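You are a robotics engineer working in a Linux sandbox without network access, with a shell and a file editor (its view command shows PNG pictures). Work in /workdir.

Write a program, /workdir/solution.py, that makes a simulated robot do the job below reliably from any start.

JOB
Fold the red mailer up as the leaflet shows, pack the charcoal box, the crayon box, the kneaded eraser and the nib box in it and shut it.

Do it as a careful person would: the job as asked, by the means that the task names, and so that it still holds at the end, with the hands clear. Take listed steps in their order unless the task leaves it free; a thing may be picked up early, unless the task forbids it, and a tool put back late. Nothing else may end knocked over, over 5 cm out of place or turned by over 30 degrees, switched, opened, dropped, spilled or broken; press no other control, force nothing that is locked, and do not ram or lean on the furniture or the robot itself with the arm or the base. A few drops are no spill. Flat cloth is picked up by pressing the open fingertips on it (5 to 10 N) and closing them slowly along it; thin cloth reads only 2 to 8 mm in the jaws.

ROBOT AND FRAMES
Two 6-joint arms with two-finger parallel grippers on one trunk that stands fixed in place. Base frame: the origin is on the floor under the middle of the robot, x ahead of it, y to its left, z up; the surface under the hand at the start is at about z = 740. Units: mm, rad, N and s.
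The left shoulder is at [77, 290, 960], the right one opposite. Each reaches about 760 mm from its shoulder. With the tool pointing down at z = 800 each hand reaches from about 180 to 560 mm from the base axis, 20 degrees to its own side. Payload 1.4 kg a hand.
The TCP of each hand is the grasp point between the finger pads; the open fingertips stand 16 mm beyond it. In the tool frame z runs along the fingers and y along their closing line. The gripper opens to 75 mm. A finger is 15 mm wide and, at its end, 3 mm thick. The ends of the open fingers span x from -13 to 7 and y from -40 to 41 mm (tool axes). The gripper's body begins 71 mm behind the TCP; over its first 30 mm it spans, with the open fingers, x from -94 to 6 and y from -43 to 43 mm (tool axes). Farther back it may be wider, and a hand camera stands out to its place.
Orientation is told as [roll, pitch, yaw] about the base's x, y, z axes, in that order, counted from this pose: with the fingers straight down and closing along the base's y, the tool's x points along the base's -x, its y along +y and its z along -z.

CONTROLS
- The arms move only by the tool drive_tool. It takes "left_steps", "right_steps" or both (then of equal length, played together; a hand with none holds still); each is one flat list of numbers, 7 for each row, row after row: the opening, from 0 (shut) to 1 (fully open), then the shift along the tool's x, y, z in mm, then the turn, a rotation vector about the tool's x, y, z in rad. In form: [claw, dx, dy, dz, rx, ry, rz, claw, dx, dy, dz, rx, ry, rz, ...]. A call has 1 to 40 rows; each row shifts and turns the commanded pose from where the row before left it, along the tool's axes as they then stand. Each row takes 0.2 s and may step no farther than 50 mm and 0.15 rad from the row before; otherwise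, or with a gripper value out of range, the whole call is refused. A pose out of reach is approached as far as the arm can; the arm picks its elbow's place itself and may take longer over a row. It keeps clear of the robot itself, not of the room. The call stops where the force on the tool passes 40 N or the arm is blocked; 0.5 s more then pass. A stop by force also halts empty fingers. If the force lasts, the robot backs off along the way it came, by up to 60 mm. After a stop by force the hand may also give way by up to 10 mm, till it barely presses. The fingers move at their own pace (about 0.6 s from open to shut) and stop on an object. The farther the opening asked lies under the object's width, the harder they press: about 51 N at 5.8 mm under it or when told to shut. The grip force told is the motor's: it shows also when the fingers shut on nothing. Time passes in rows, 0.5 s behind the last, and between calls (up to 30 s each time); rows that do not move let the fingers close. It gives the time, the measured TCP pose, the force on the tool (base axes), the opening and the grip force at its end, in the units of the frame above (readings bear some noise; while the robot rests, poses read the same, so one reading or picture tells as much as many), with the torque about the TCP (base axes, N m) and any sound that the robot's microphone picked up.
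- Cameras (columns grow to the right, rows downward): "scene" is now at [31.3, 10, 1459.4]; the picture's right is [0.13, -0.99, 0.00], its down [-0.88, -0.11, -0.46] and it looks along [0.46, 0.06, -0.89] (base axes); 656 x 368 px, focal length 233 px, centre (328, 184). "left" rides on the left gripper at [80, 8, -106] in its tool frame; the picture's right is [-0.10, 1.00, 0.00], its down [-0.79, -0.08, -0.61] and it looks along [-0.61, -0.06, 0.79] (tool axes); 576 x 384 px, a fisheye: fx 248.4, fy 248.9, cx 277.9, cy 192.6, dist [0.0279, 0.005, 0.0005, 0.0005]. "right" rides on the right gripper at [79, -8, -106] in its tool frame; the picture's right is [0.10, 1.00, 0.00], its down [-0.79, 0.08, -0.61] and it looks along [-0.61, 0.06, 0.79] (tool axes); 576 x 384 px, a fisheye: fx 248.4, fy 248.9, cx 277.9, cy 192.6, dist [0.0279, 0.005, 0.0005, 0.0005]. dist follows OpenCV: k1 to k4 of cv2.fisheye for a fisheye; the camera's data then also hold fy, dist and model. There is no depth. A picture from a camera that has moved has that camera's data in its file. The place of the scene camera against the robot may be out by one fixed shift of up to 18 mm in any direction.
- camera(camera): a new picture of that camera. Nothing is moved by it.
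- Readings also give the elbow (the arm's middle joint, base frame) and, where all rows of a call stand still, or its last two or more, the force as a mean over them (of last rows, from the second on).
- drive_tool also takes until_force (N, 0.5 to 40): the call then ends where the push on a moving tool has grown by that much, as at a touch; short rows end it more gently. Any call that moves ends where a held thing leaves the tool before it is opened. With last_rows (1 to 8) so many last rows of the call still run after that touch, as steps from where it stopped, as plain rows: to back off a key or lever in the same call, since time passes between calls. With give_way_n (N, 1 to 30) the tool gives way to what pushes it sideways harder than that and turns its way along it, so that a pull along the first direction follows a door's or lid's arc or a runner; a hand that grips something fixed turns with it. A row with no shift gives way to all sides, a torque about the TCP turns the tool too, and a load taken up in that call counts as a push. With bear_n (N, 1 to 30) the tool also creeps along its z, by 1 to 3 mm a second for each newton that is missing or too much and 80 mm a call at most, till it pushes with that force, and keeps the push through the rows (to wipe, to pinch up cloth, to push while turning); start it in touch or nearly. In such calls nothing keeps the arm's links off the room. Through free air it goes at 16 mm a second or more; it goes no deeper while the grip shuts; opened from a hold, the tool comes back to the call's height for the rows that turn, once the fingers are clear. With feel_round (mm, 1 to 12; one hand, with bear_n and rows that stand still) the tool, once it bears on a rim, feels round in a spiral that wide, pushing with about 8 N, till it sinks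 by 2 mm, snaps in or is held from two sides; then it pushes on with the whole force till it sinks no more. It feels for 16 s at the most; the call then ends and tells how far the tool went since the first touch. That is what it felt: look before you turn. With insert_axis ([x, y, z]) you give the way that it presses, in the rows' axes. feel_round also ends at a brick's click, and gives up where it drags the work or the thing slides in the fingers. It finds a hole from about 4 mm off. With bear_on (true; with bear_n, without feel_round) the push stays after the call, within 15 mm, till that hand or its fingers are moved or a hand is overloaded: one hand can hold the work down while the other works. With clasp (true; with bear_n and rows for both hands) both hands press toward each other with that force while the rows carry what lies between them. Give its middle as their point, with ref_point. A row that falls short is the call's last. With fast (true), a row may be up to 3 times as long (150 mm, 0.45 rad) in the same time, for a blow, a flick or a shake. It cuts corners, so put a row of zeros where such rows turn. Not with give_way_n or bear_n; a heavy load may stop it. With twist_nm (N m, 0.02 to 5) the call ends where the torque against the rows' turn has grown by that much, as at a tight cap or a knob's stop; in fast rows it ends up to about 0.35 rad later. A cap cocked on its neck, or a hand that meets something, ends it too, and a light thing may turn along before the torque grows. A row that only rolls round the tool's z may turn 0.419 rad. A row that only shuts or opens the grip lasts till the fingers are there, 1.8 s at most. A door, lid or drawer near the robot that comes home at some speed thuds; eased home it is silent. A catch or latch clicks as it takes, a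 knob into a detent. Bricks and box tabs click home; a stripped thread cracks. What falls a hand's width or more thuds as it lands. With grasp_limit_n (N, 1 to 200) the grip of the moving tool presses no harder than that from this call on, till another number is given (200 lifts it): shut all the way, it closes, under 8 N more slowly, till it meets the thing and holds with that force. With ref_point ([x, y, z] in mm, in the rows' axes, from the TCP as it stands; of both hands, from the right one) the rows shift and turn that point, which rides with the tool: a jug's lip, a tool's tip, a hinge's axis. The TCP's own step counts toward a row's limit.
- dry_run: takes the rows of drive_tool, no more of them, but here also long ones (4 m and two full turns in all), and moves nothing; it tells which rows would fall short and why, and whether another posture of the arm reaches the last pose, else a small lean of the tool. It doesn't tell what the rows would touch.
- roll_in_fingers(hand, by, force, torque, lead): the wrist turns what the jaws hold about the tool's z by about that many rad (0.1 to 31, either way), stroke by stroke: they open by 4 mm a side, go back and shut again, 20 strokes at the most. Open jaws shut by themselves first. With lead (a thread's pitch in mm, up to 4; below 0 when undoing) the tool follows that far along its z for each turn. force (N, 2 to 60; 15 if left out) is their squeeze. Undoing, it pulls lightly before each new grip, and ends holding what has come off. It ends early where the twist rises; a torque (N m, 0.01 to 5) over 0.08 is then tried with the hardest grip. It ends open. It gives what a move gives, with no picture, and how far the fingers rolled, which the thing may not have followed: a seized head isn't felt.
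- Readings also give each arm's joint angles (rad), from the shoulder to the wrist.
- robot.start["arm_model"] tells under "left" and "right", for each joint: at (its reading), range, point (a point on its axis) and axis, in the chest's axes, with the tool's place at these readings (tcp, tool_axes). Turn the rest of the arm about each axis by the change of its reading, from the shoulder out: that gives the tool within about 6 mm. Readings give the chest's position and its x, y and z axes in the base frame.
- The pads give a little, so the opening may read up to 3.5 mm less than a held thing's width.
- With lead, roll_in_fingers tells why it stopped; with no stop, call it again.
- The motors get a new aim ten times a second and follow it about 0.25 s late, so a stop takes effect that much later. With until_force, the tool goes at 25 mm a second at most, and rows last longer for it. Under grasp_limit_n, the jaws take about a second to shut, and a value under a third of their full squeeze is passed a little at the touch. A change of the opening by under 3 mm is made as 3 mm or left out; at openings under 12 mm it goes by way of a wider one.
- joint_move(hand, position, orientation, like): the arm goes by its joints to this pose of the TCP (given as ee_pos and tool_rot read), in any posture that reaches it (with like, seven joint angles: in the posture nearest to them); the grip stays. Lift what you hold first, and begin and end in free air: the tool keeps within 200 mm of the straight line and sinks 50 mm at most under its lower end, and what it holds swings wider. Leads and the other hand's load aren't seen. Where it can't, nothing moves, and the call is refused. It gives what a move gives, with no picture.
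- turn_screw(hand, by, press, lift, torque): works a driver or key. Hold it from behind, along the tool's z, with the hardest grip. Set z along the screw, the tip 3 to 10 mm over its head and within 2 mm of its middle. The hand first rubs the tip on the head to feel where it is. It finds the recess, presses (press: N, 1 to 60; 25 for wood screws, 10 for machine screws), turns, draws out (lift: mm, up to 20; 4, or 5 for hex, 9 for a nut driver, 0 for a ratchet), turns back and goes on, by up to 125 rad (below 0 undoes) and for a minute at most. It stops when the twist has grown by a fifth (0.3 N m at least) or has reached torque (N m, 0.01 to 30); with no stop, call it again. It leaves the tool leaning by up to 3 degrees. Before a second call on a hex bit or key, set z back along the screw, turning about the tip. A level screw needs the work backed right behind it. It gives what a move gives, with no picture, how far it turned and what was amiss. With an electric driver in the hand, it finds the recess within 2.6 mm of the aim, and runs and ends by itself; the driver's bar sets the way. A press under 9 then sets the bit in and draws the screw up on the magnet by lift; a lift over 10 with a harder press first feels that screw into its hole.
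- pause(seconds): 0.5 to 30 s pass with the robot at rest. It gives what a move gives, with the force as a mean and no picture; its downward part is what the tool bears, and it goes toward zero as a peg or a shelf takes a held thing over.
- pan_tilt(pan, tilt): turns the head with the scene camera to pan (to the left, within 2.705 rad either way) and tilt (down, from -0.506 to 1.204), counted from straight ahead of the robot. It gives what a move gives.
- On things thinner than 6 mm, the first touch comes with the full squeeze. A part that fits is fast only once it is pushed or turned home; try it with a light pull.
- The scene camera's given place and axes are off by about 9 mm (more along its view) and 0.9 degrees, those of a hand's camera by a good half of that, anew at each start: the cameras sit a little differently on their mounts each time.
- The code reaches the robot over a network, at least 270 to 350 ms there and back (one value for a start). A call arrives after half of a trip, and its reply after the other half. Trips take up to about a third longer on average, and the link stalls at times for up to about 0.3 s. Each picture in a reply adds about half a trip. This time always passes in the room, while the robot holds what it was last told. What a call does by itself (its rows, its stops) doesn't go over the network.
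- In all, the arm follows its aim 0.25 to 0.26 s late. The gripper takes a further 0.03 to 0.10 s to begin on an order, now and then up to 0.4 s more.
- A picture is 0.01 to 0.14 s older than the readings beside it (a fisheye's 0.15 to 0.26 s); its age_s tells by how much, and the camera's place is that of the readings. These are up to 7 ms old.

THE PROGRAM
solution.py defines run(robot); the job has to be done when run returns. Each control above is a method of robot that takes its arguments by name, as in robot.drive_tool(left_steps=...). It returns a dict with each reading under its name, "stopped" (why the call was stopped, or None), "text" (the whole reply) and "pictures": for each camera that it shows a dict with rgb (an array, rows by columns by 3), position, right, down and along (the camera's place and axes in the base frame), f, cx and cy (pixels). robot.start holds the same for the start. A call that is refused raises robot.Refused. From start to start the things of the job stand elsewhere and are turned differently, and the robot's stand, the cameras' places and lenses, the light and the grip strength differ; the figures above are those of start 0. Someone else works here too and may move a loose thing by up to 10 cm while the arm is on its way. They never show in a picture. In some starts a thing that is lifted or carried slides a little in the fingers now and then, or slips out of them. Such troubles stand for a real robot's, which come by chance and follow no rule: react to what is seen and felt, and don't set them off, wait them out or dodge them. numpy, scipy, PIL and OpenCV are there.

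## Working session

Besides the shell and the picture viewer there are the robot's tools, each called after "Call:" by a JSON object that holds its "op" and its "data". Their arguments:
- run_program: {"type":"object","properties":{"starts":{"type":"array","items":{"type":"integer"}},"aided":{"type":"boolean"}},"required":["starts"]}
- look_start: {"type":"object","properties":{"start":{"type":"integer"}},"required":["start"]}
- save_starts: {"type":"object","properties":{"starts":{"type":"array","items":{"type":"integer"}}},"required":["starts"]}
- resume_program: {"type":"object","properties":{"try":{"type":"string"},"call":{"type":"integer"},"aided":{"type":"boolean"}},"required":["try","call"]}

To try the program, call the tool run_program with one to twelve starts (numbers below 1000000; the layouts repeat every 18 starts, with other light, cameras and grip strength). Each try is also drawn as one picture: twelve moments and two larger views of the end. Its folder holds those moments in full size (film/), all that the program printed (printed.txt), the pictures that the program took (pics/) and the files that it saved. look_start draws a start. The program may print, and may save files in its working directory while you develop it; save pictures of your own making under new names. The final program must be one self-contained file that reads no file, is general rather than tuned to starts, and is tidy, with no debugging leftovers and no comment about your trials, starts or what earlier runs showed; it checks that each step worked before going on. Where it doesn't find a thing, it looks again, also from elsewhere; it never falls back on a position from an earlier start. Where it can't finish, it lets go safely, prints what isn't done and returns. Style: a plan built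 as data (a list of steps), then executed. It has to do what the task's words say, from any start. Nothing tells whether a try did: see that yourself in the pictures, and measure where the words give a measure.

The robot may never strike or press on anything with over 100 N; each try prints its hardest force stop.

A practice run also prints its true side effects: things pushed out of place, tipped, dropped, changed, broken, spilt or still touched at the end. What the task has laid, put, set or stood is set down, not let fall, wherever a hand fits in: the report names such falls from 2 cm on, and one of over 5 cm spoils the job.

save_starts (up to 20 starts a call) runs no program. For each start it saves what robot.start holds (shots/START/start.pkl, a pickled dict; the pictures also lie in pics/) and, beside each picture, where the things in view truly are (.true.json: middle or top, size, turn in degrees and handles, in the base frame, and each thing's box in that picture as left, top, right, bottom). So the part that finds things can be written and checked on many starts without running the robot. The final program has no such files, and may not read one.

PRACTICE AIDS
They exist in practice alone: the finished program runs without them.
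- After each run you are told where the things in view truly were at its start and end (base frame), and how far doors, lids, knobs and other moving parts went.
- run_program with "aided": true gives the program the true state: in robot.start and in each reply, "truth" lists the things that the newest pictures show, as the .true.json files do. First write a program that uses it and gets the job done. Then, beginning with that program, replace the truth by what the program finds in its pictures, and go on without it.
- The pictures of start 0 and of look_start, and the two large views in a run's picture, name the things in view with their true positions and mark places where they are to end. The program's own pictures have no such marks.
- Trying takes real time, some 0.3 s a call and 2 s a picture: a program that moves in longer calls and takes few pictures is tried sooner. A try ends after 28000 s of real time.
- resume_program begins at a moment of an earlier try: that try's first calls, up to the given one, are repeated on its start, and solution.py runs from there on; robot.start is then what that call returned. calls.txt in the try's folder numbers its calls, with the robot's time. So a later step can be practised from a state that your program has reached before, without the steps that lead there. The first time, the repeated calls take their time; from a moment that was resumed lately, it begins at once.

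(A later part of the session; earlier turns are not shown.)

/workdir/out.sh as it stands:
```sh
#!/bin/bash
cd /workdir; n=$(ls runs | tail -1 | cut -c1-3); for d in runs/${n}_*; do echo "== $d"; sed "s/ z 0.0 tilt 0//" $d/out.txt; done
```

```bash
cd /workdir && ./out.sh
```

```text
== runs/061_start1
232 t0 l [-44.3  41.2 197.6] goal [-45.   42.  198.3] F [-0.  -0.2 -0.2] w 0.0  | box [ 0.  0. -0.] {}
234 t22 l [-42.2  27.2 185.9] goal [-45.   35.9 196.5] F [-0.9 -0.5 -8.2] w 0.0  | box [ 0.  0. -0.] {'tuck': 59.3, 'lid': 4.3}
236 t33 l [-50.8   9.6 159.5] goal [-45.   28.  192.8] F [-0.   1.3 -5.8] w 0.0  | box [ 0.  0. -0.] {'tuck': 45.2, 'lid': 15.9}
238 t45 l [-50.4   6.8 158. ] goal [-45.   20.4 187. ] F [-1.6 -1.  -4. ] w 0.0  | box [ 0.  0. -0.] {}
240 t60 l [-50.3   4.8 156.3] goal [-45.   12.9 177.8] F [-1.6 -1.8 -2.5] w 0.0  | box [ 0.  0. -0.] {}
242 t75 l [-49.1   6.5 155.2] goal [-43.8   9.9 166.4] F [ 0.1  0.2 -4.7] w 0.0  | box [ 0.  0. -0.] {'tuck': 48.0}
244 t90 l [-44.8  14.9 152.8] goal [-40.2  14.  155.2] F [ 1.1  1.4 -5.5] w 0.0  | box [ 0.  0. -0.] {'tuck': 49.7}
246 t105 l [-41.3  22.  151.7] goal [-39.   16.8 145.9] F [ 0.4  0.6 -5.5] w 0.0  | box [ 0.  0. -0.] {'tuck': 52.8}
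248 t120 l [-39.4  27.8 151. ] goal [-39.   20.  137.2] F [ 1.4  3.1 -6.9] w 0.0  | box [ 0.  0. -0.] {}
250 t135 l [-37.8  37.7 149.8] goal [-39.   25.4 129.6] F [ 0.3  1.7 -5.9] w 0.0  | box [ 0.  0. -0.] {'tuck': 60.5, 'lid': 13.5}
252 t150 l [-37.5  48.5 151.9] goal [-39.   32.5 123.6] F [ 1.   3.1 -6.1] w 0.0  | box [ 0.  0. -0.] {'tuck': 67.6, 'lid': 8.9}
254 t165 l [-38.   59.7 153.3] goal [-39.   40.9 119.7] F [ 1.3  3.7 -6.6] w 0.0  | box [ 0.  0. -0.] {'tuck': 74.5, 'lid': 4.3}
257 look  | box [ 0.  0. -0.] z 1.0 tilt 0 {'tuck': 43.7, 'lid': 8.0}
```

```bash
cd /workdir; ls; ls src tools; wc -l src/*.py; cat go.sh
```

```text
build.sh
geo0.py
go.sh
out.sh
pics
runs
shots
solution.py
src
start0
tools
src:
arm.py
cal1.py
calib.py
cam.py
dev.py
devjob.py
exp1.py
exp2.py
exp3.py
flap.py
items.py
job.py
kin.py
lid.py
m1.py
m2.py
m3.py
m4.py
m5.py
m6.py
model.py
res.py
shape.py
sides.py
walls.py

tools:
calls.py
check.py
common.py
env.py
layouts.py
mock.py
mont.py
pre.py
res.py
shots.py
top.py
trace.py
view.py
  145 src/arm.py
    2 src/cal1.py
  131 src/calib.py
   32 src/cam.py
   37 src/dev.py
   51 src/devjob.py
   47 src/exp1.py
   42 src/exp2.py
   63 src/exp3.py
   80 src/flap.py
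   87 src/items.py
   75 src/job.py
  101 src/kin.py
   43 src/lid.py
   43 src/m1.py
   56 src/m2.py
   13 src/m3.py
   10 src/m4.py
    7 src/m5.py
   11 src/m6.py
   78 src/model.py
    2 src/res.py
   30 src/shape.py
  144 src/sides.py
  142 src/walls.py
 1472 total
#!/bin/bash
# go.sh main.py [run call]
cd /workdir; python tools/res.py $2 $3; ./build.sh kin.py cam.py model.py calib.py shape.py arm.py flap.py job.py $(cd src; ls walls.py sides.py lid.py items.py 2>/dev/null) dev.py cal1.py res.py devjob.py $1 && python tools/check.py
```

```bash
cd /workdir/src; cat kin.py arm.py
```

```text
import re
from itertools import product

import numpy as np
import cv2
from scipy.ndimage import gaussian_filter1d
from scipy.spatial.transform import Rotation as Rot

HANDS = ('left', 'right')
SIDE = {'left': 1.0, 'right': -1.0}
DOWN = np.diag([-1.0, 1.0, -1.0])
EX, EY, EZ = np.eye(3)
UPPER, FORE, FORE_BEND, WRIST, PALM, CRANK = 264.0, 252.2, 0.2402, 74.0, 166.3, 44.0
Q_LOW = np.array([-2.58, -1.53, 0.04, -1.53, 0.04, -2.05])
Q_HIGH = np.array([3.01, 2.05, 3.05, 1.53, 3.10, 2.05])


def unit(v):
    v = np.asarray(v, float)
    return v / np.linalg.norm(v)


def turn(v):
    return cv2.Rodrigues(np.asarray(v, float))[0]


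def rotvec(R):
    return Rot.from_matrix(R).as_rotvec()


def pose(R=None, p=(0, 0, 0)):
    T = np.eye(4)
    if R is not None:
        T[:3, :3] = R
    T[:3, 3] = p
    return T


def inv(T):
    return pose(T[:3, :3].T, -T[:3, :3].T @ T[:3, 3])


def apply(T, points):
    return np.asarray(points, float) @ T[:3, :3].T + T[:3, 3]


def read_pose(reply, hand):
    return pose(Rot.from_euler('xyz', reply[hand + '_tool_rot']).as_matrix() @ DOWN, reply[hand + '_ee_pos'])


def chain(hand, q):
    """Tool pose, joint axes and points on them for six joint angles."""
    s = SIDE[hand]
    out = np.array([np.cos(q[0]), -s * np.sin(q[0]), 0.0])
    n = np.array([-out[1], out[0], 0.0])

    def way(a):
        return np.sin(a) * out + np.cos(a) * EZ
    foot = np.array([60.0, 300.0 * s, 960.0])
    shoulder = foot + 20.0 * out
    elbow = shoulder + UPPER * way(q[1])
    wrist = elbow + FORE * way(q[1] + q[2] - FORE_BEND)
    pitch = q[1] + q[2] + q[3]
    d, a = way(pitch), way(pitch - np.pi / 2)
    knuckle = wrist + WRIST * d
    R = turn(s * a * (q[4] - np.pi / 2)) @ np.column_stack([-a, n, d]) @ turn(-s * q[5] * EZ)
    T = pose(R, knuckle + PALM * R[:, 2] + CRANK * R[:, 0])
    axes = np.array([-s * EZ, n, n, n, s * a, -s * R[:, 2]])
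    return T, axes, np.array([foot, shoulder, elbow, wrist, knuckle, knuckle])


def forward(hand, q):
    return chain(hand, q)[0]


def jacobian(hand, q):
    T, axes, points = chain(hand, q)
    return np.vstack([np.cross(axes, T[:3, 3] - points).T, axes.T])


def joints(hand, T):
    """Joint angles for a tool pose and how far (rad) they are from the nearest limit."""
    s = SIDE[hand]
    R = T[:3, :3]
    k = T[:3, 3] - PALM * R[:, 2] - CRANK * R[:, 0] - np.array([60.0, 300.0 * s, 960.0])
    out = unit([k[0], k[1], 0.0])
    n = np.array([-out[1], out[0], 0.0])
    pitch = np.arctan2(R[:, 2] @ out, R[2, 2]) % (2 * np.pi)
    d = np.sin(pitch) * out + np.cos(pitch) * EZ
    a = -np.cos(pitch) * out + np.sin(pitch) * EZ
    swing = np.arcsin(np.clip(R[:, 2] @ n, -1, 1))
    rest = (turn(a * swing) @ np.column_stack([-a, n, d])).T @ R
    w = k - WRIST * d - 20.0 * out
    r = np.linalg.norm(w)
    c = (r * r - UPPER ** 2 - FORE ** 2) / (2 * UPPER * FORE)
    bend = np.arccos(np.clip(c, -1, 1))
    q1 = np.arctan2(w @ out, w[2]) - np.arctan2(FORE * np.sin(bend), UPPER + FORE * np.cos(bend))
    q2 = bend + FORE_BEND
    q = np.array([-s * np.arctan2(out[1], out[0]), q1, q2, pitch - q1 - q2,
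                  np.pi / 2 + s * swing, -s * np.arctan2(rest[1, 0], rest[0, 0])])
    return q, min((q - Q_LOW).min(), (Q_HIGH - q).min(), (UPPER + FORE - 8.0 - r) / 200.0)
TIP = np.array([0.0, 0.0, 16.0])
LAG = np.array([4.8, 6.0, 9.0, 6.8, 7.3, 6.2]) * 1e-3
LAG_BY_LOAD = np.array([0.0, 0.85, 0.0, 2.0, 4.0, 0.0]) * 1e-3


class Trouble(Exception):
    """A step could not be done."""


class Way:
    """A waypoint: the tool's turn, where a point of it is, the jaws' opening and the force put on things there."""

    def __init__(self, R, at, opening, force=(0, 0, 0), point=TIP, torque=(0, 0, 0)):
        self.R, self.opening = R, float(opening)
        self.at, self.force, self.point, self.torque = [np.array(v, float) for v in (at, force, point, torque)]
        self.pose = pose(R, self.at - R @ self.point)

    def but(self, shift=0.0, **changes):
        kept = dict(R=self.R, at=self.at + shift, opening=self.opening, force=self.force, point=self.point,
                    torque=self.torque)
        return Way(**{**kept, **changes})

    def free(self, shift=0.0, **changes):
        return self.but(shift, **{'force': (0, 0, 0), 'torque': (0, 0, 0), **changes})

    def carried(self, T):
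        R = T[:3, :3]
        return Way(R @ self.R, apply(T, self.at), self.opening, R @ self.force, self.point, R @ self.torque)

    def about(self, point):
        lever = self.R @ (self.point - point)
        return self.but(-lever, point=point, torque=self.torque + np.cross(lever, self.force))

    def toward(self, other, t):
        start = self.about(other.point)
        at, force, torque = [(1 - t) * getattr(start, k) + t * getattr(other, k) for k in ('at', 'force', 'torque')]
        return Way(self.R @ turn(t * rotvec(self.R.T @ other.R)), at, other.opening, force, other.point, torque)

    def rows_to(self, other, speed):
        start = self.about(other.point)
        return 1 + int(max(np.linalg.norm(other.at - start.at) / speed,
                           np.linalg.norm(rotvec(self.R.T @ other.R)) / min(0.11, 0.04 + speed / 200),
                           np.linalg.norm((other.force - self.force) * [1, 1, 0.4]) / 1.3,
                           abs(other.opening - self.opening) / 20))


class Arm:
    """Turns true tool poses into rows for the motors, allowing for the arm's flaws and its joints' friction."""

    def __init__(self, hand, reply):
        self.hand = hand
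        self.flaws = FLAW_MEAN.copy()
        self.heading = np.zeros(6)
        self.read(reply)
        self.rest(75.0)

    def read(self, reply):
        self.reading = read_pose(reply, self.hand)
        self.q = joints(self.hand, self.reading)[0]
        self.width = reply[self.hand + '_grip_width']

    def rest(self, opening):
        """Takes the place that was read as the one commanded."""
        self.command, self.aim = self.reading, self.q
        self.goal = self.here(opening)

    def trail(self):
        return joints(self.hand, self.command)[0] - self.q

    def load(self):
        return gravity(self.hand, self.q) - STIFFNESS * self.trail()

    def now(self):
        return true_pose(self.hand, self.flaws, self.q, self.load())

    def here(self, opening, point=TIP):
        T = self.now()
        return Way(T[:3, :3], apply(T, point), opening, point=point)

    def felt(self, point=TIP):
        """The force that a point of the tool puts on what it touches, from how far the joints trail."""
        J = jacobian(self.hand, self.q)
        J = (J[:3] + np.cross(J[3:].T, self.reading[:3, :3] @ point).T) / 1e3
        friction = LAG + LAG_BY_LOAD * np.abs(self.load())
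        return np.linalg.lstsq((J / (STIFFNESS * friction)).T, self.trail() / friction - 0.8 * self.heading,
                               rcond=None)[0]

    def solve(self, way):
        """Motor angles that truly give this waypoint, their room to the limits, and the lead the command needs."""
        wrench = np.r_[way.force, way.about(np.zeros(3)).torque] / 1e3
        q, room = joints(self.hand, way.pose)
        for _ in range(3):
            push, weight = jacobian(self.hand, q).T @ wrench, gravity(self.hand, q)
            lead = push / STIFFNESS + self.heading * (LAG + LAG_BY_LOAD * np.abs(weight - push))
            truly = true_pose(self.hand, self.flaws, q, weight - STIFFNESS * lead)
            q, room = joints(self.hand, way.pose @ inv(truly) @ forward(self.hand, q))
        return q, room, lead

    def row(self, way):
        q, room, _ = self.solve(way)
        if room < -0.01:
            raise Trouble('the %s hand cannot reach %s' % (self.hand, way.at.round()))
        self.heading = np.clip(self.heading + (q - self.aim) / 0.003, -1, 1)
        self.aim, _, lead = self.solve(way)
        command = forward(self.hand, self.aim + lead)
        step = inv(self.command) @ command
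        shift, spin = step[:3, 3], rotvec(step[:3, :3])
        share = 1 / max(1.0, np.linalg.norm(shift) / 49.0, np.linalg.norm(spin) / 0.148)
        self.command, self.goal = self.command @ pose(turn(share * spin), share * shift), way
        return [min(1.0, max(0.0, way.opening / 75.0)), *(share * shift), *(share * spin)]


class Rig:
    """Both arms, driven together along waypoints."""

    def __init__(self, robot):
        self.robot = robot
        self.arms = {hand: Arm(hand, robot.start) for hand in HANDS}
        self.heard, self.carrying = '', None

    def move(self, paths, speed=25.0, frame=np.eye(4), **options):
        """Takes each hand through its waypoints, the n-th ones together; speed is in mm a row."""
        last, rows = {hand: self.arms[hand].goal for hand in paths}, []
        for k in range(max(map(len, paths.values()))):
            ahead = {hand: path[min(k, len(path) - 1)].carried(frame) for hand, path in paths.items()}
            n = max(last[hand].rows_to(ahead[hand], speed) for hand in paths)
            rows += [{hand: last[hand].toward(ahead[hand], (i + 1) / n) for hand in paths} for i in range(n)]
            last = ahead
        while rows:
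            steps = {hand + '_steps': [float(x) for row in rows[:40] for x in self.arms[hand].row(row[hand])]
                     for hand in paths}
            reply = self.robot.drive_tool(**steps, **options)
            self.heard += reply['text']
            for arm in self.arms.values():
                arm.read(reply)
            why = reply['stopped'] or ('out of reach' if 'out of reach' in reply['text'] else '')
            idle = {hand: [arm.goal] for hand, arm in self.arms.items() if hand not in paths and arm.goal.force.any()}
            for arm in self.arms.values() if why else ():
                arm.rest(arm.goal.opening)
            if why and (self.carrying or 'left the tool' not in why):
                raise Trouble('a move was cut short: ' + why)
            if why and idle:
                self.move(idle)
            row = re.search(r'row (\d+)', why)
            rows = rows[max(1, int(row.group(1))) if row else 40:]
```

```bash
cd /workdir/src; cat model.py flap.py job.py lid.py
```

```text
TABLE, CARD = 740.0, 3.0


def mirrored(half):
    return half + [(-x, y) for x, y in half[::-1]]


def blank():
    """The mailer's panels, flat: name -> parent, point on the crease, crease axis, outline."""
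    panels = {
        'floor': (None, (0, 0), EX, mirrored([(98.2, -51.6), (98.2, 51.6)])),
        'front': ('floor', (0, -51.6), -EX,
                  mirrored([(4, -93.6), (9, -97.5), (10.5, -103.7), (94.8, -103.7), (94.8, -51.6)])),
        'back': ('floor', (0, 51.6), EX, mirrored([(94.8, 51.6), (94.8, 104.5)])),
        'lid': ('back', (0, 104.5), EX, mirrored([(86.9, 104.5), (86.9, 203.8)])),
        'tuck': ('lid', (0, 203.8), EX,
                 mirrored([(82.3, 203.8), (81.6, 232.0), (77.5, 241.0), (69.5, 247.3), (60.0, 249.4)])),
    }
    ear = [(94.8, 54.7), (138.0, 54.7), (141.5, 58.0), (141.5, 85.9), (115.4, 100.8), (94.8, 101.5)]
    for tag, s in (('L', -1), ('R', 1)):
        for name, parent, crease, outline in (
                ('front ear', 'front', 94.8, [(x, -y) for x, y in ear[::-1]]),
                ('back ear', 'back', 94.8, ear),
                ('outer', 'floor', 98.2, [(98.2, -52.6), (151.2, -52.6), (151.2, 52.6), (98.2, 52.6)]),
                ('top', 'outer ' + tag, 151.2, [(151.2, -48.8), (158.2, -48.6), (158.2, 48.6), (151.2, 48.8)]),
                ('inner', 'top ' + tag, 158.2, [(158.2, -48.6), (207.9, -45.5), (207.9, 45.5), (158.2, 48.6)]),
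                ('wing', 'lid', 86.9, [(86.9, 107.5), (99.3, 109.6), (113.4, 121.4), (130.0, 147.4),
                                       (130.0, 181.0), (86.9, 196.4)])):
            panels[name + ' ' + tag] = (parent, (s * crease, 0), -s * EY, [(s * x, y) for x, y in outline[::s]])
    return {name: (parent, np.array([*at, 0.0]), axis, np.array([(x, y, 0.0) for x, y in outline]))
            for name, (parent, at, axis, outline) in panels.items()}


PANELS = blank()


def frames(angles):
    """Each panel's flat coordinates -> the box's axes (origin on the table), for crease angles in degrees."""
    out = {}
    for name, (parent, at, axis, _) in PANELS.items():
        if parent is None:
            out[name] = pose(None, (0, 0, CARD / 2))
        else:
            R = turn(axis * np.radians(angles.get(name, 0.0)))
            out[name] = out[parent] @ pose(R, at - R @ at)
    return out


def on_table(x, y, yaw):
    return pose(turn(yaw * EZ), (x, y, TABLE))


def place_of(T):
    return np.array([T[0, 3], T[1, 3], np.arctan2(T[1, 0], T[0, 0])])


def along_outline(outline, step, margin):
    """Points along a panel's outline, and the outline's direction at each."""
    points, ways = [], []
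    for a, b in zip(outline, np.roll(outline, -1, 0)):
        length = np.linalg.norm(b - a)
        if length > 2 * margin:
            t = np.linspace(margin, length - margin, int(length / step) + 2)
            points.append(a + t[:, None] * (b - a) / length)
            ways.append(np.tile((b - a) / length, (len(t), 1)))
    return np.vstack(points), np.vstack(ways)


def flat_edges():
    """Points on the cut edge of the flat blank's upper face, and the edge's direction."""
    points, ways = [np.vstack(x) for x in zip(*[along_outline(p[3], 5.0, 3.0) for p in PANELS.values()])]
    beyond = points + 5.0 * np.cross(ways, EZ)
    free = np.array([all(cv2.pointPolygonTest(p[3][:, :2].astype(np.float32), (float(x), float(y)), True) < -3.5
                         for p in PANELS.values()) for x, y, _ in beyond])
    return points[free] + CARD * EZ, ways[free]


FLAT_EDGES = flat_edges()
CORNER = TIP + 6.0 * EX
MIDDLE = np.array([0.0, 35.0, 0.0])
PINCH_ANGLE = 45.0


def swung(a, b, degrees):
    return np.cos(np.radians(degrees)) * np.asarray(a) + np.sin(np.radians(degrees)) * np.asarray(b)


def tool(back, camera, lean=0.0):
    """Tool axes with the wrist toward back, then leaned toward the side that the camera is on."""
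    z = -swung(back, camera, lean)
    y = unit(np.cross(z, camera))
    return np.column_stack([np.cross(y, z), y, z])


def fingertip(R, toward, opening, outside=0.0):
    """The tool point at the corner of the finger that lies toward a direction."""
    return CORNER + (opening / 2 + outside) * np.sign(R[:, 1] @ toward) * EY


def ease(hand, T):
    """How well an arm holds a pose: the room in its joints, and between its wrist and the stand's plate."""
    q, room = joints(hand, T)
    _, axes, at = chain(hand, q)
    balls = np.array([at[3], (at[2] + at[3]) / 2, at[4] + 60 * SIDE[hand] * axes[4], at[4], apply(T, (85, 0, -120))])
    gap = np.hypot(np.maximum(balls[:, 0] - 150, 0), np.maximum(np.abs(balls[:, 2] - 872) - 23, 0))
    return min(room, (gap - [52, 46, 46, 36, 27]).min() / 100)


def placed(x, y, degrees):
    """The box's pose with the blank's middle at x, y, turned from where the lid points straight ahead."""
    return on_table(x, y, np.radians(degrees - 90)) @ pose(None, -MIDDLE)


def slide(start, end, haste=2.5):
    """Poses of the box on its way from one to another, turning about the blank's middle."""
    a, b = apply(start, MIDDLE), apply(end, MIDDLE)
    spin = rotvec(end[:3, :3] @ start[:3, :3].T)
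    count = 1 + int(max(np.linalg.norm(spin) / 0.13, np.linalg.norm(b - a) / 30))
    return [pose(turn(t * spin) @ start[:3, :3], a + min(1.0, haste * t) * (b - a)) @ pose(None, -MIDDLE)
            for t in np.linspace(0, 1, count + 1)[1:]]


class Grip:
    """A way for one hand to take a flap whose crease lies on the table."""

    def __init__(self, hand, name, hinge, length, camera, lean):
        self.hand, self.name, self.length, self.lean = hand, name, length, lean
        self.hinge, self.axis = np.array([*hinge, CARD / 2]), PANELS[name][2]
        self.out, self.camera = np.cross(EZ, self.axis), camera * self.axis

    def along(self, angle):
        return swung(self.out, EZ, angle)

    def tool(self, angle):
        return tool(self.along(angle), self.camera, self.lean)

    def way(self, angle, depth, opening=0.0, press=0.0, torque=0.0):
        lever = (self.length - depth) * self.along(angle)
        return Way(self.tool(angle), self.hinge + lever, opening, -press * EZ, CORNER,
                   torque * self.axis + press * np.cross(lever, EZ))

    def ease(self, box, angles, depth=15.0):
        return min(ease(self.hand, box @ self.way(angle, depth).pose) for angle in angles)

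    def ease_to_take(self, box):
        edge = self.hinge + self.length * self.out
        ways = [Way(self.tool(PINCH_ANGLE), edge + 15 * self.out, 0), Way(self.tool(82), edge - 25 * self.out, 0),
                Way(self.tool(90), edge + 60 * EZ, 0), Way(self.tool(128), edge - 30 * self.out + 18 * EZ, 0)]
        return min(ease(self.hand, box @ way.pose) for way in ways)


SPOTS = {'front': ([(-40, -51.6), (40, -51.6)], 52.1), 'tuck': ([(-35, 203.8), (0, 203.8), (35, 203.8)], 45.6)}


def grips(name, hands=HANDS):
    hinges, length = SPOTS[name]
    return [Grip(hand, name, hinge, length, camera, lean)
            for hand in hands for hinge in hinges for camera in (-1, 1) for lean in (0, 18, 32)]
BENCH = pose(None, (0, 0, TABLE))


def upright(camera):
    return tool(EZ, unit(np.asarray(camera) * [1, 1, 0]))


def toward_shoulder(hand, at):
    return unit([60.0 - at[0], 300.0 * SIDE[hand] - at[1], 0.0])


def easiest(options, least=0.06):
    """Of (merit, choice) pairs, the best choice."""
    merit, choice = max(options, key=lambda option: option[0], default=(-1.0, None))
    if merit < least:
        raise Trouble('it lies out of reach')
    return choice


class Job(Rig):
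    """The arms together with what is known of the mailer: its pose and its creases' angles."""

    def __init__(self, robot):
        super().__init__(robot)
        self.box, self.angles, self.rests = None, dict.fromkeys(PANELS, 0.0), {}
        self.items, self.far, self.near, self.leftmost = {}, None, None, None

    def sideways(self):
        """Where the long walls are raised: with the front wall to the right and the lid to the left."""
        return placed(min(480.0, self.far - 245), -75, 100)

    def facing(self):
        """Where the rest is done: with the front wall toward the robot."""
        return on_table(min(450.0, self.far - 215), 0, -np.pi / 2)

    def clear_height(self):
        return 50.0 if self.angles['front'] < 8 else 100.0

    def go(self, hand, *ways, speed=25.0, frame=None, **options):
        self.move({hand: ways}, speed, self.box if frame is None else frame, **options)

    def goal(self, hand):
        return self.arms[hand].goal.carried(inv(self.box))

    def where(self, hand, point=TIP):
        return apply(inv(self.box) @ self.arms[hand].now(), point)

    def travel(self, goals, height=0.0, frame=None, **options):
        """Takes hands through the air, no lower than a height, the wrists turning joint by joint."""
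        paths = {}
        for hand, ways in goals.items():
            ways = [way.carried(self.box if frame is None else frame) for way in ways]
            ends = [self.arms[hand].goal.free().about(TIP), ways[0].about(TIP)]
            a, b = [way.but(max(0.0, TABLE + height - way.at[2]) * EZ) for way in ends]
            qa, qb = [joints(hand, way.pose)[0] for way in (a, b)]
            paths[hand] = [a] + [b.but((1 - t) * (a.at - b.at), R=forward(hand, qa + t * (qb - qa))[:3, :3])
                                 for t in (0.25, 0.5, 0.75)] + [b] + ways
        self.move(paths, 40.0, **options)

    def home(self, *hands, height=110.0):
        spots = {hand: np.array([340.0, 300.0 * SIDE[hand], 160.0]) for hand in hands or HANDS}
        self.travel({hand: [Way(upright(-EX), at, 75)] for hand, at in spots.items()}, height, BENCH)

    def bent(self, name, angle):
        """Notes where a crease springs back to from an angle."""
        self.angles[name] = max(self.angles[name], 0.68 * angle - 15)

    def hold_down(self, hand, R, at, force, height=90.0):
        way = Way(R, (*at, CARD), 14, -force * EZ, fingertip(R, -EZ, 14, 2.5))
        self.travel({hand: [way.free(70 * EZ), way.free(10 * EZ)]}, height)
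        self.go(hand, way.free(-3 * EZ), way, speed=4)

    def let_up(self, hand, shift=70 * EZ):
        way = self.goal(hand)
        self.go(hand, way.free(), way.free(6 * EZ), way.free(14 * EZ), way.free(shift))
LID_STOP = -10.0


def pointing(s, azimuth, elevation):
    """Tool axes with the camera below and the wrist toward side s, swung round to the front and raised."""
    return tool(EZ, swung(s * EX, -EY, azimuth), 90 - elevation)


def fold_wing(job, s):
    hand, name = WORKER[s], 'wing' + TAG[s]

    def way(angle, share=1.0, radius=31.0):
        lid = np.interp(angle, (0, 30, 60, 120), (job.angles['lid'], 10, 10, LID_STOP)) if share else job.angles['lid']
        T = frames({**job.angles, 'lid': lid, name: angle})[name]
        R = pointing(s, np.interp(angle, (0, 90, 165), (-3, 25, 62)), np.interp(angle, (0, 165), (40, 27)))
        return Way(R, apply(T, (s * (86.9 + radius), 148, -4)), 0, share * 100 / radius * T[:3, 2], TIP + 3 * EX)
    start = way(job.angles[name] - 35, 0)
    job.travel({hand: [start.but([s * 55, -40, 0]), start.but(55 * s * EX), start]}, 95)
    job.go(hand, *[way(angle, min(1, 0.3 + k / 4)) for k, angle in enumerate(np.linspace(job.angles[name] + 10, 165, 9))],
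           *[way(165)] * 20, speed=8)
    job.angles.update({name: 165, 'lid': LID_STOP})
    job.note('wing', hand, hand, 'scene')
    job.angles.update({name: 92, 'lid': -4})
    job.go(hand, way(130, 0.5), way(100, 0.1), way(65, 0), way(65, 0).but([s * 40, -20, 0]), speed=10)


def fold_tuck(job, s):
    """Bears down on the tuck flap's edge so that the flap buckles forward, and follows it round."""
    hand, R = WORKER[s], pointing(s, 58, 20)

    def way(angle, share=1.0):
        lid = np.interp(angle, (job.angles['tuck'], job.angles['tuck'] + 35), (job.angles['lid'], LID_STOP))
        T, t = frames({**job.angles, 'lid': lid, 'tuck': angle})['tuck'], np.interp(angle, (70, 95), (0, 1))
        return Way(R, apply(T, (s * (45 - 8 * t), 249.4 - 13 * t, -CARD / 2)), 0,
                   share * 5.5 * (T[:3, 2] if angle > 100 else -EZ), CORNER - 16 * (1 - t) * EZ)
    start = way(job.angles['tuck'], 0)
    job.travel({hand: [start.but([s * 50, -60, 20]), start.but(15 * EZ)]}, 120)
    job.go(hand, start, *[way(angle) for angle in np.linspace(job.angles['tuck'] + 10, 60, 3)], speed=5)
    job.note('tuck', hand, hand, 'scene')
    job.go(hand, *[way(angle) for angle in np.linspace(75, 160, 6)], *[way(160)] * 25, speed=6)
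    job.note('tuck', hand, hand, 'scene')
    job.go(hand, way(130, 0.5), way(100, 0.1), way(95, 0).but(25 * EZ), way(95, 0).but([s * 50, -60, 30]), speed=10)
    job.angles.update({'tuck': 92, 'lid': -4})
```

```bash
cd /workdir/src; cat sides.py
```

```text
HOLD_DEPTH, CARRY_ANGLE = 24.0, 72.0
WORKER, TAG = {-1: 'left', 1: 'right'}, {-1: ' L', 1: ' R'}


def leaning(s, outward, frontward):
    """Tool axes with the camera toward the box's front, the wrist leaned toward side s and toward the front."""
    return tool(swung(EZ, s * EX, outward), -EY, frontward)


def carry(job, grip, path):
    """Pinches the front wall and slides the box along a path by it."""
    pinch(job, grip, HOLD_DEPTH)
    if not pinched(job, grip.hand):
        raise Trouble('the front wall was missed')
    way = grip.way(max(CARRY_ANGLE, job.angles['front']), HOLD_DEPTH).but(EZ)
    job.move({grip.hand: [way.carried(box) for box in [job.box] + path]}, 14)
    job.box = path[-1]


def turn_round(job):
    path = slide(job.box, job.facing(), 1.0)

    def reach(grip):
        return np.cumprod([grip.ease(box, [job.angles['front'], CARRY_ANGLE]) > 0.2 for box in [job.box] + path]).sum() - 1
    grip = easiest((reach(g) - g.lean / 100, g) for g in grips('front'))
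    job.home(*[hand for hand in HANDS if hand != grip.hand])
    carry(job, grip, path[:reach(grip)])
    let_go(job, grip, job.angles['front'], HOLD_DEPTH)
    job.home(grip.hand)


def holding(s):
    return Grip(WORKER[-s], 'front', (-s * 60, -51.6), 52.1, s, 36)


def hold_front(job, s):
    """The other hand takes the front wall, sets the box straight and bears down on the upright wall."""
    grip = holding(s)
    carry(job, grip, slide(job.box, job.facing(), 1.0))
    rest = job.angles['front']
    job.go(grip.hand, grip.way(max(CARRY_ANGLE, rest), HOLD_DEPTH, press=6),
           grip.way(max(83, rest), HOLD_DEPTH, press=12, torque=100 * (rest < 80)), speed=6)
    job.rests['front'], job.angles['front'] = rest, max(83, rest)


def fold_ear(job, s, wall):
    hand, name, back = WORKER[s], wall + ' ear' + TAG[s], wall == 'back'

    def way(angle, share=1.0, radius=31.0):
        t = back * np.interp(angle, (20, 100), (0, 1))
        T = frames({**job.angles, name: angle, 'back': (1 - t) * job.angles['back'] + t * 90})[name]
        return Way(tool(swung(EZ, -EY, 4 * back + 20 * t), -s * EX, -30),
                   apply(T, (s * (94.8 + radius), 75 if back else -75, -4)), 0,
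                   share * (55 / radius * T[:3, 2] - 1.5 * t * EZ), CORNER)
    start = way(job.angles[name] - 22, 0)
    job.travel({hand: [start.but([s * 25, 0, 45]), start]}, 70)
    most = 154 if back else 143
    job.go(hand, *[way(angle) for angle in np.linspace(job.angles[name] + 15, most, 8)], *[way(most)] * 16, speed=8)
    job.angles[name] = most
    job.note('ear', hand)
    job.angles[name] = 82
    job.go(hand, way(115, 0.5), way(90, 0.1), way(60, 0), way(60, 0).but([s * 25, 0, 45]), speed=10)


def release_front(job, s):
    grip = holding(s)
    job.angles['front'] = job.rests['front']
    job.go(grip.hand, grip.way(job.angles['front'], HOLD_DEPTH, press=4), speed=6)
    let_go(job, grip, job.angles['front'], HOLD_DEPTH)
    job.go(grip.hand, job.goal(grip.hand).but([-s * 90, -20, 20]), speed=40)


def side_way(s, outer, roll, radius, opening, outward, share=1.0):
    """The finger on the inner half of a side wall that is raised and rolled by these angles."""
    tag = TAG[s]
    T = frames({'outer' + tag: outer, 'top' + tag: roll / 2, 'inner' + tag: roll / 2})['inner' + tag]
    at = apply(T, (s * (158.2 + radius), np.interp(roll, (60, 120), (-20, -10)), -CARD / 2))
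    R = leaning(s, outward, np.interp(outer, (25, 70), (0, 38)))
    point = fingertip(R, -s * EX, opening, 2.5) if radius < 50 else fingertip(R, -s * EX, opening, 4.5) - 18 * EZ
    return Way(R, at, opening, share * 110 / radius * (T[:3, 2] + s * T[:3, 0] * (roll > 110)), point)


def raise_side(job, s):
    """Tips the box to get a finger under a side wall, and folds that up."""
    hand, holder = WORKER[s], WORKER[-s]
    under = side_way(s, 6, 7, 50, 0, 45, 0)
    job.travel({hand: [under.but([s * 32, 0, 50]), under.but([s * 32, 0, 8])]}, 70)
    held, crease = job.goal(holder), pose(None, -s * 98.2 * EX)
    tipped = held.free().carried(crease @ pose(turn(-s * 0.125 * EY)) @ inv(crease))
    job.move({hand: [under.but(s * 32 * EX)] * 3 + [under], holder: [held.free(), tipped]}, 5, job.box)
    job.move({hand: [side_way(s, 14, 14, 50, 0, 45, 0.3)], holder: [held.free(), held]}, 5, job.box)
    job.go(hand, *[side_way(s, *k) for k in ((30, 20, 50, 0, 45, 0.5), (47, 22, 34, 0, 35, 0.4), (66, 22, 35, 0, 15, 0.4),
                                             (88, 24, 36, 10, 0, 0.5))], speed=9)
    job.angles['outer' + TAG[s]] = 90
    job.note('up', hand)


def roll_in(job, s):
    """Rolls the inner wall over the ears and squeezes it, low down, till its tab drops into the slot."""
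    hand, tag = WORKER[s], TAG[s]
    job.go(WORKER[-s], holding(s).way(90, HOLD_DEPTH, press=12, torque=100))
    job.go(hand, *[side_way(s, 90, *k, 0) for k in ((60, 37, 45), (95, 37, 54), (125, 37, 50), (150, 37, 38), (168, 37, 26))],
           speed=5)
    job.angles.update({'top' + tag: 78, 'inner' + tag: 102, 'front': 90, 'back': 87})
    job.note('168', hand)

    def astride(z, opening, press=0.0):
        return Way(leaning(s, 0, 38), (s * 94.7, -13, z), opening, -press * EZ, CORNER)
    job.heard = ''
    job.go(hand, *[astride(14, 16, -2).but(-3 * s * EX)] * 2, *[astride(14, 0, -2)] * 3, speed=3)
    for opening in (8.5, 9.2, 7.8):
        job.go(hand, *[astride(15, 15)] * 2, *[astride(31, 15)] * 2, *[astride(29, opening)] * 4,
               astride(27, opening, 12), *[astride(21, opening, 17)] * 3, astride(19, opening), speed=4)
        job.note('stroke', hand)
        if 'click' in job.heard:
            break
    job.go(hand, *[astride(19, 32)] * 3, astride(72, 32).but(-5 * EY), astride(80, 32).but([s * 60, -20, 0]),
           speed=14)
    job.rests['front'] = 84
    job.note('off', hand)


def press_home(job, s):
    hand = WORKER[s]

    def way(z, press=0.0):
        return Way(leaning(s, 0, 34), (s * 93, -14, z), 0, -press * EZ, CORNER)
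    job.go(hand, *[way(72)] * 3, way(62), way(55), *[way(55, 24)] * 2, speed=4)
    job.note('pressed', hand)
    job.go(hand, way(56), way(68), way(72).but(40 * s * EX))
    job.angles.update({'top' + TAG[s]: 90, 'inner' + TAG[s]: 90})
    job.rests['front'] = 88


def square_back(job, s):
    """Nudges the back wall upright from behind, so that its ears lie low enough for the side wall to roll over."""
    def way(x, y):
        return Way(tool(EZ, s * EX, 50), (s * x, y, 95), 0, point=CORNER)
    behind = apply(frames(job.angles)['lid'], (0, 145, 0))[1] + 32
    job.travel({WORKER[s]: [way(170, -20), way(170, behind), way(113, behind)]}, 95)
    job.go(WORKER[s], way(113, 40), way(113, 40), speed=6)
    job.note('square', WORKER[s], 'scene', WORKER[s])
    job.angles['back'] = 88
    job.go(WORKER[s], way(115, 88), way(170, 90), way(170, -20))
```

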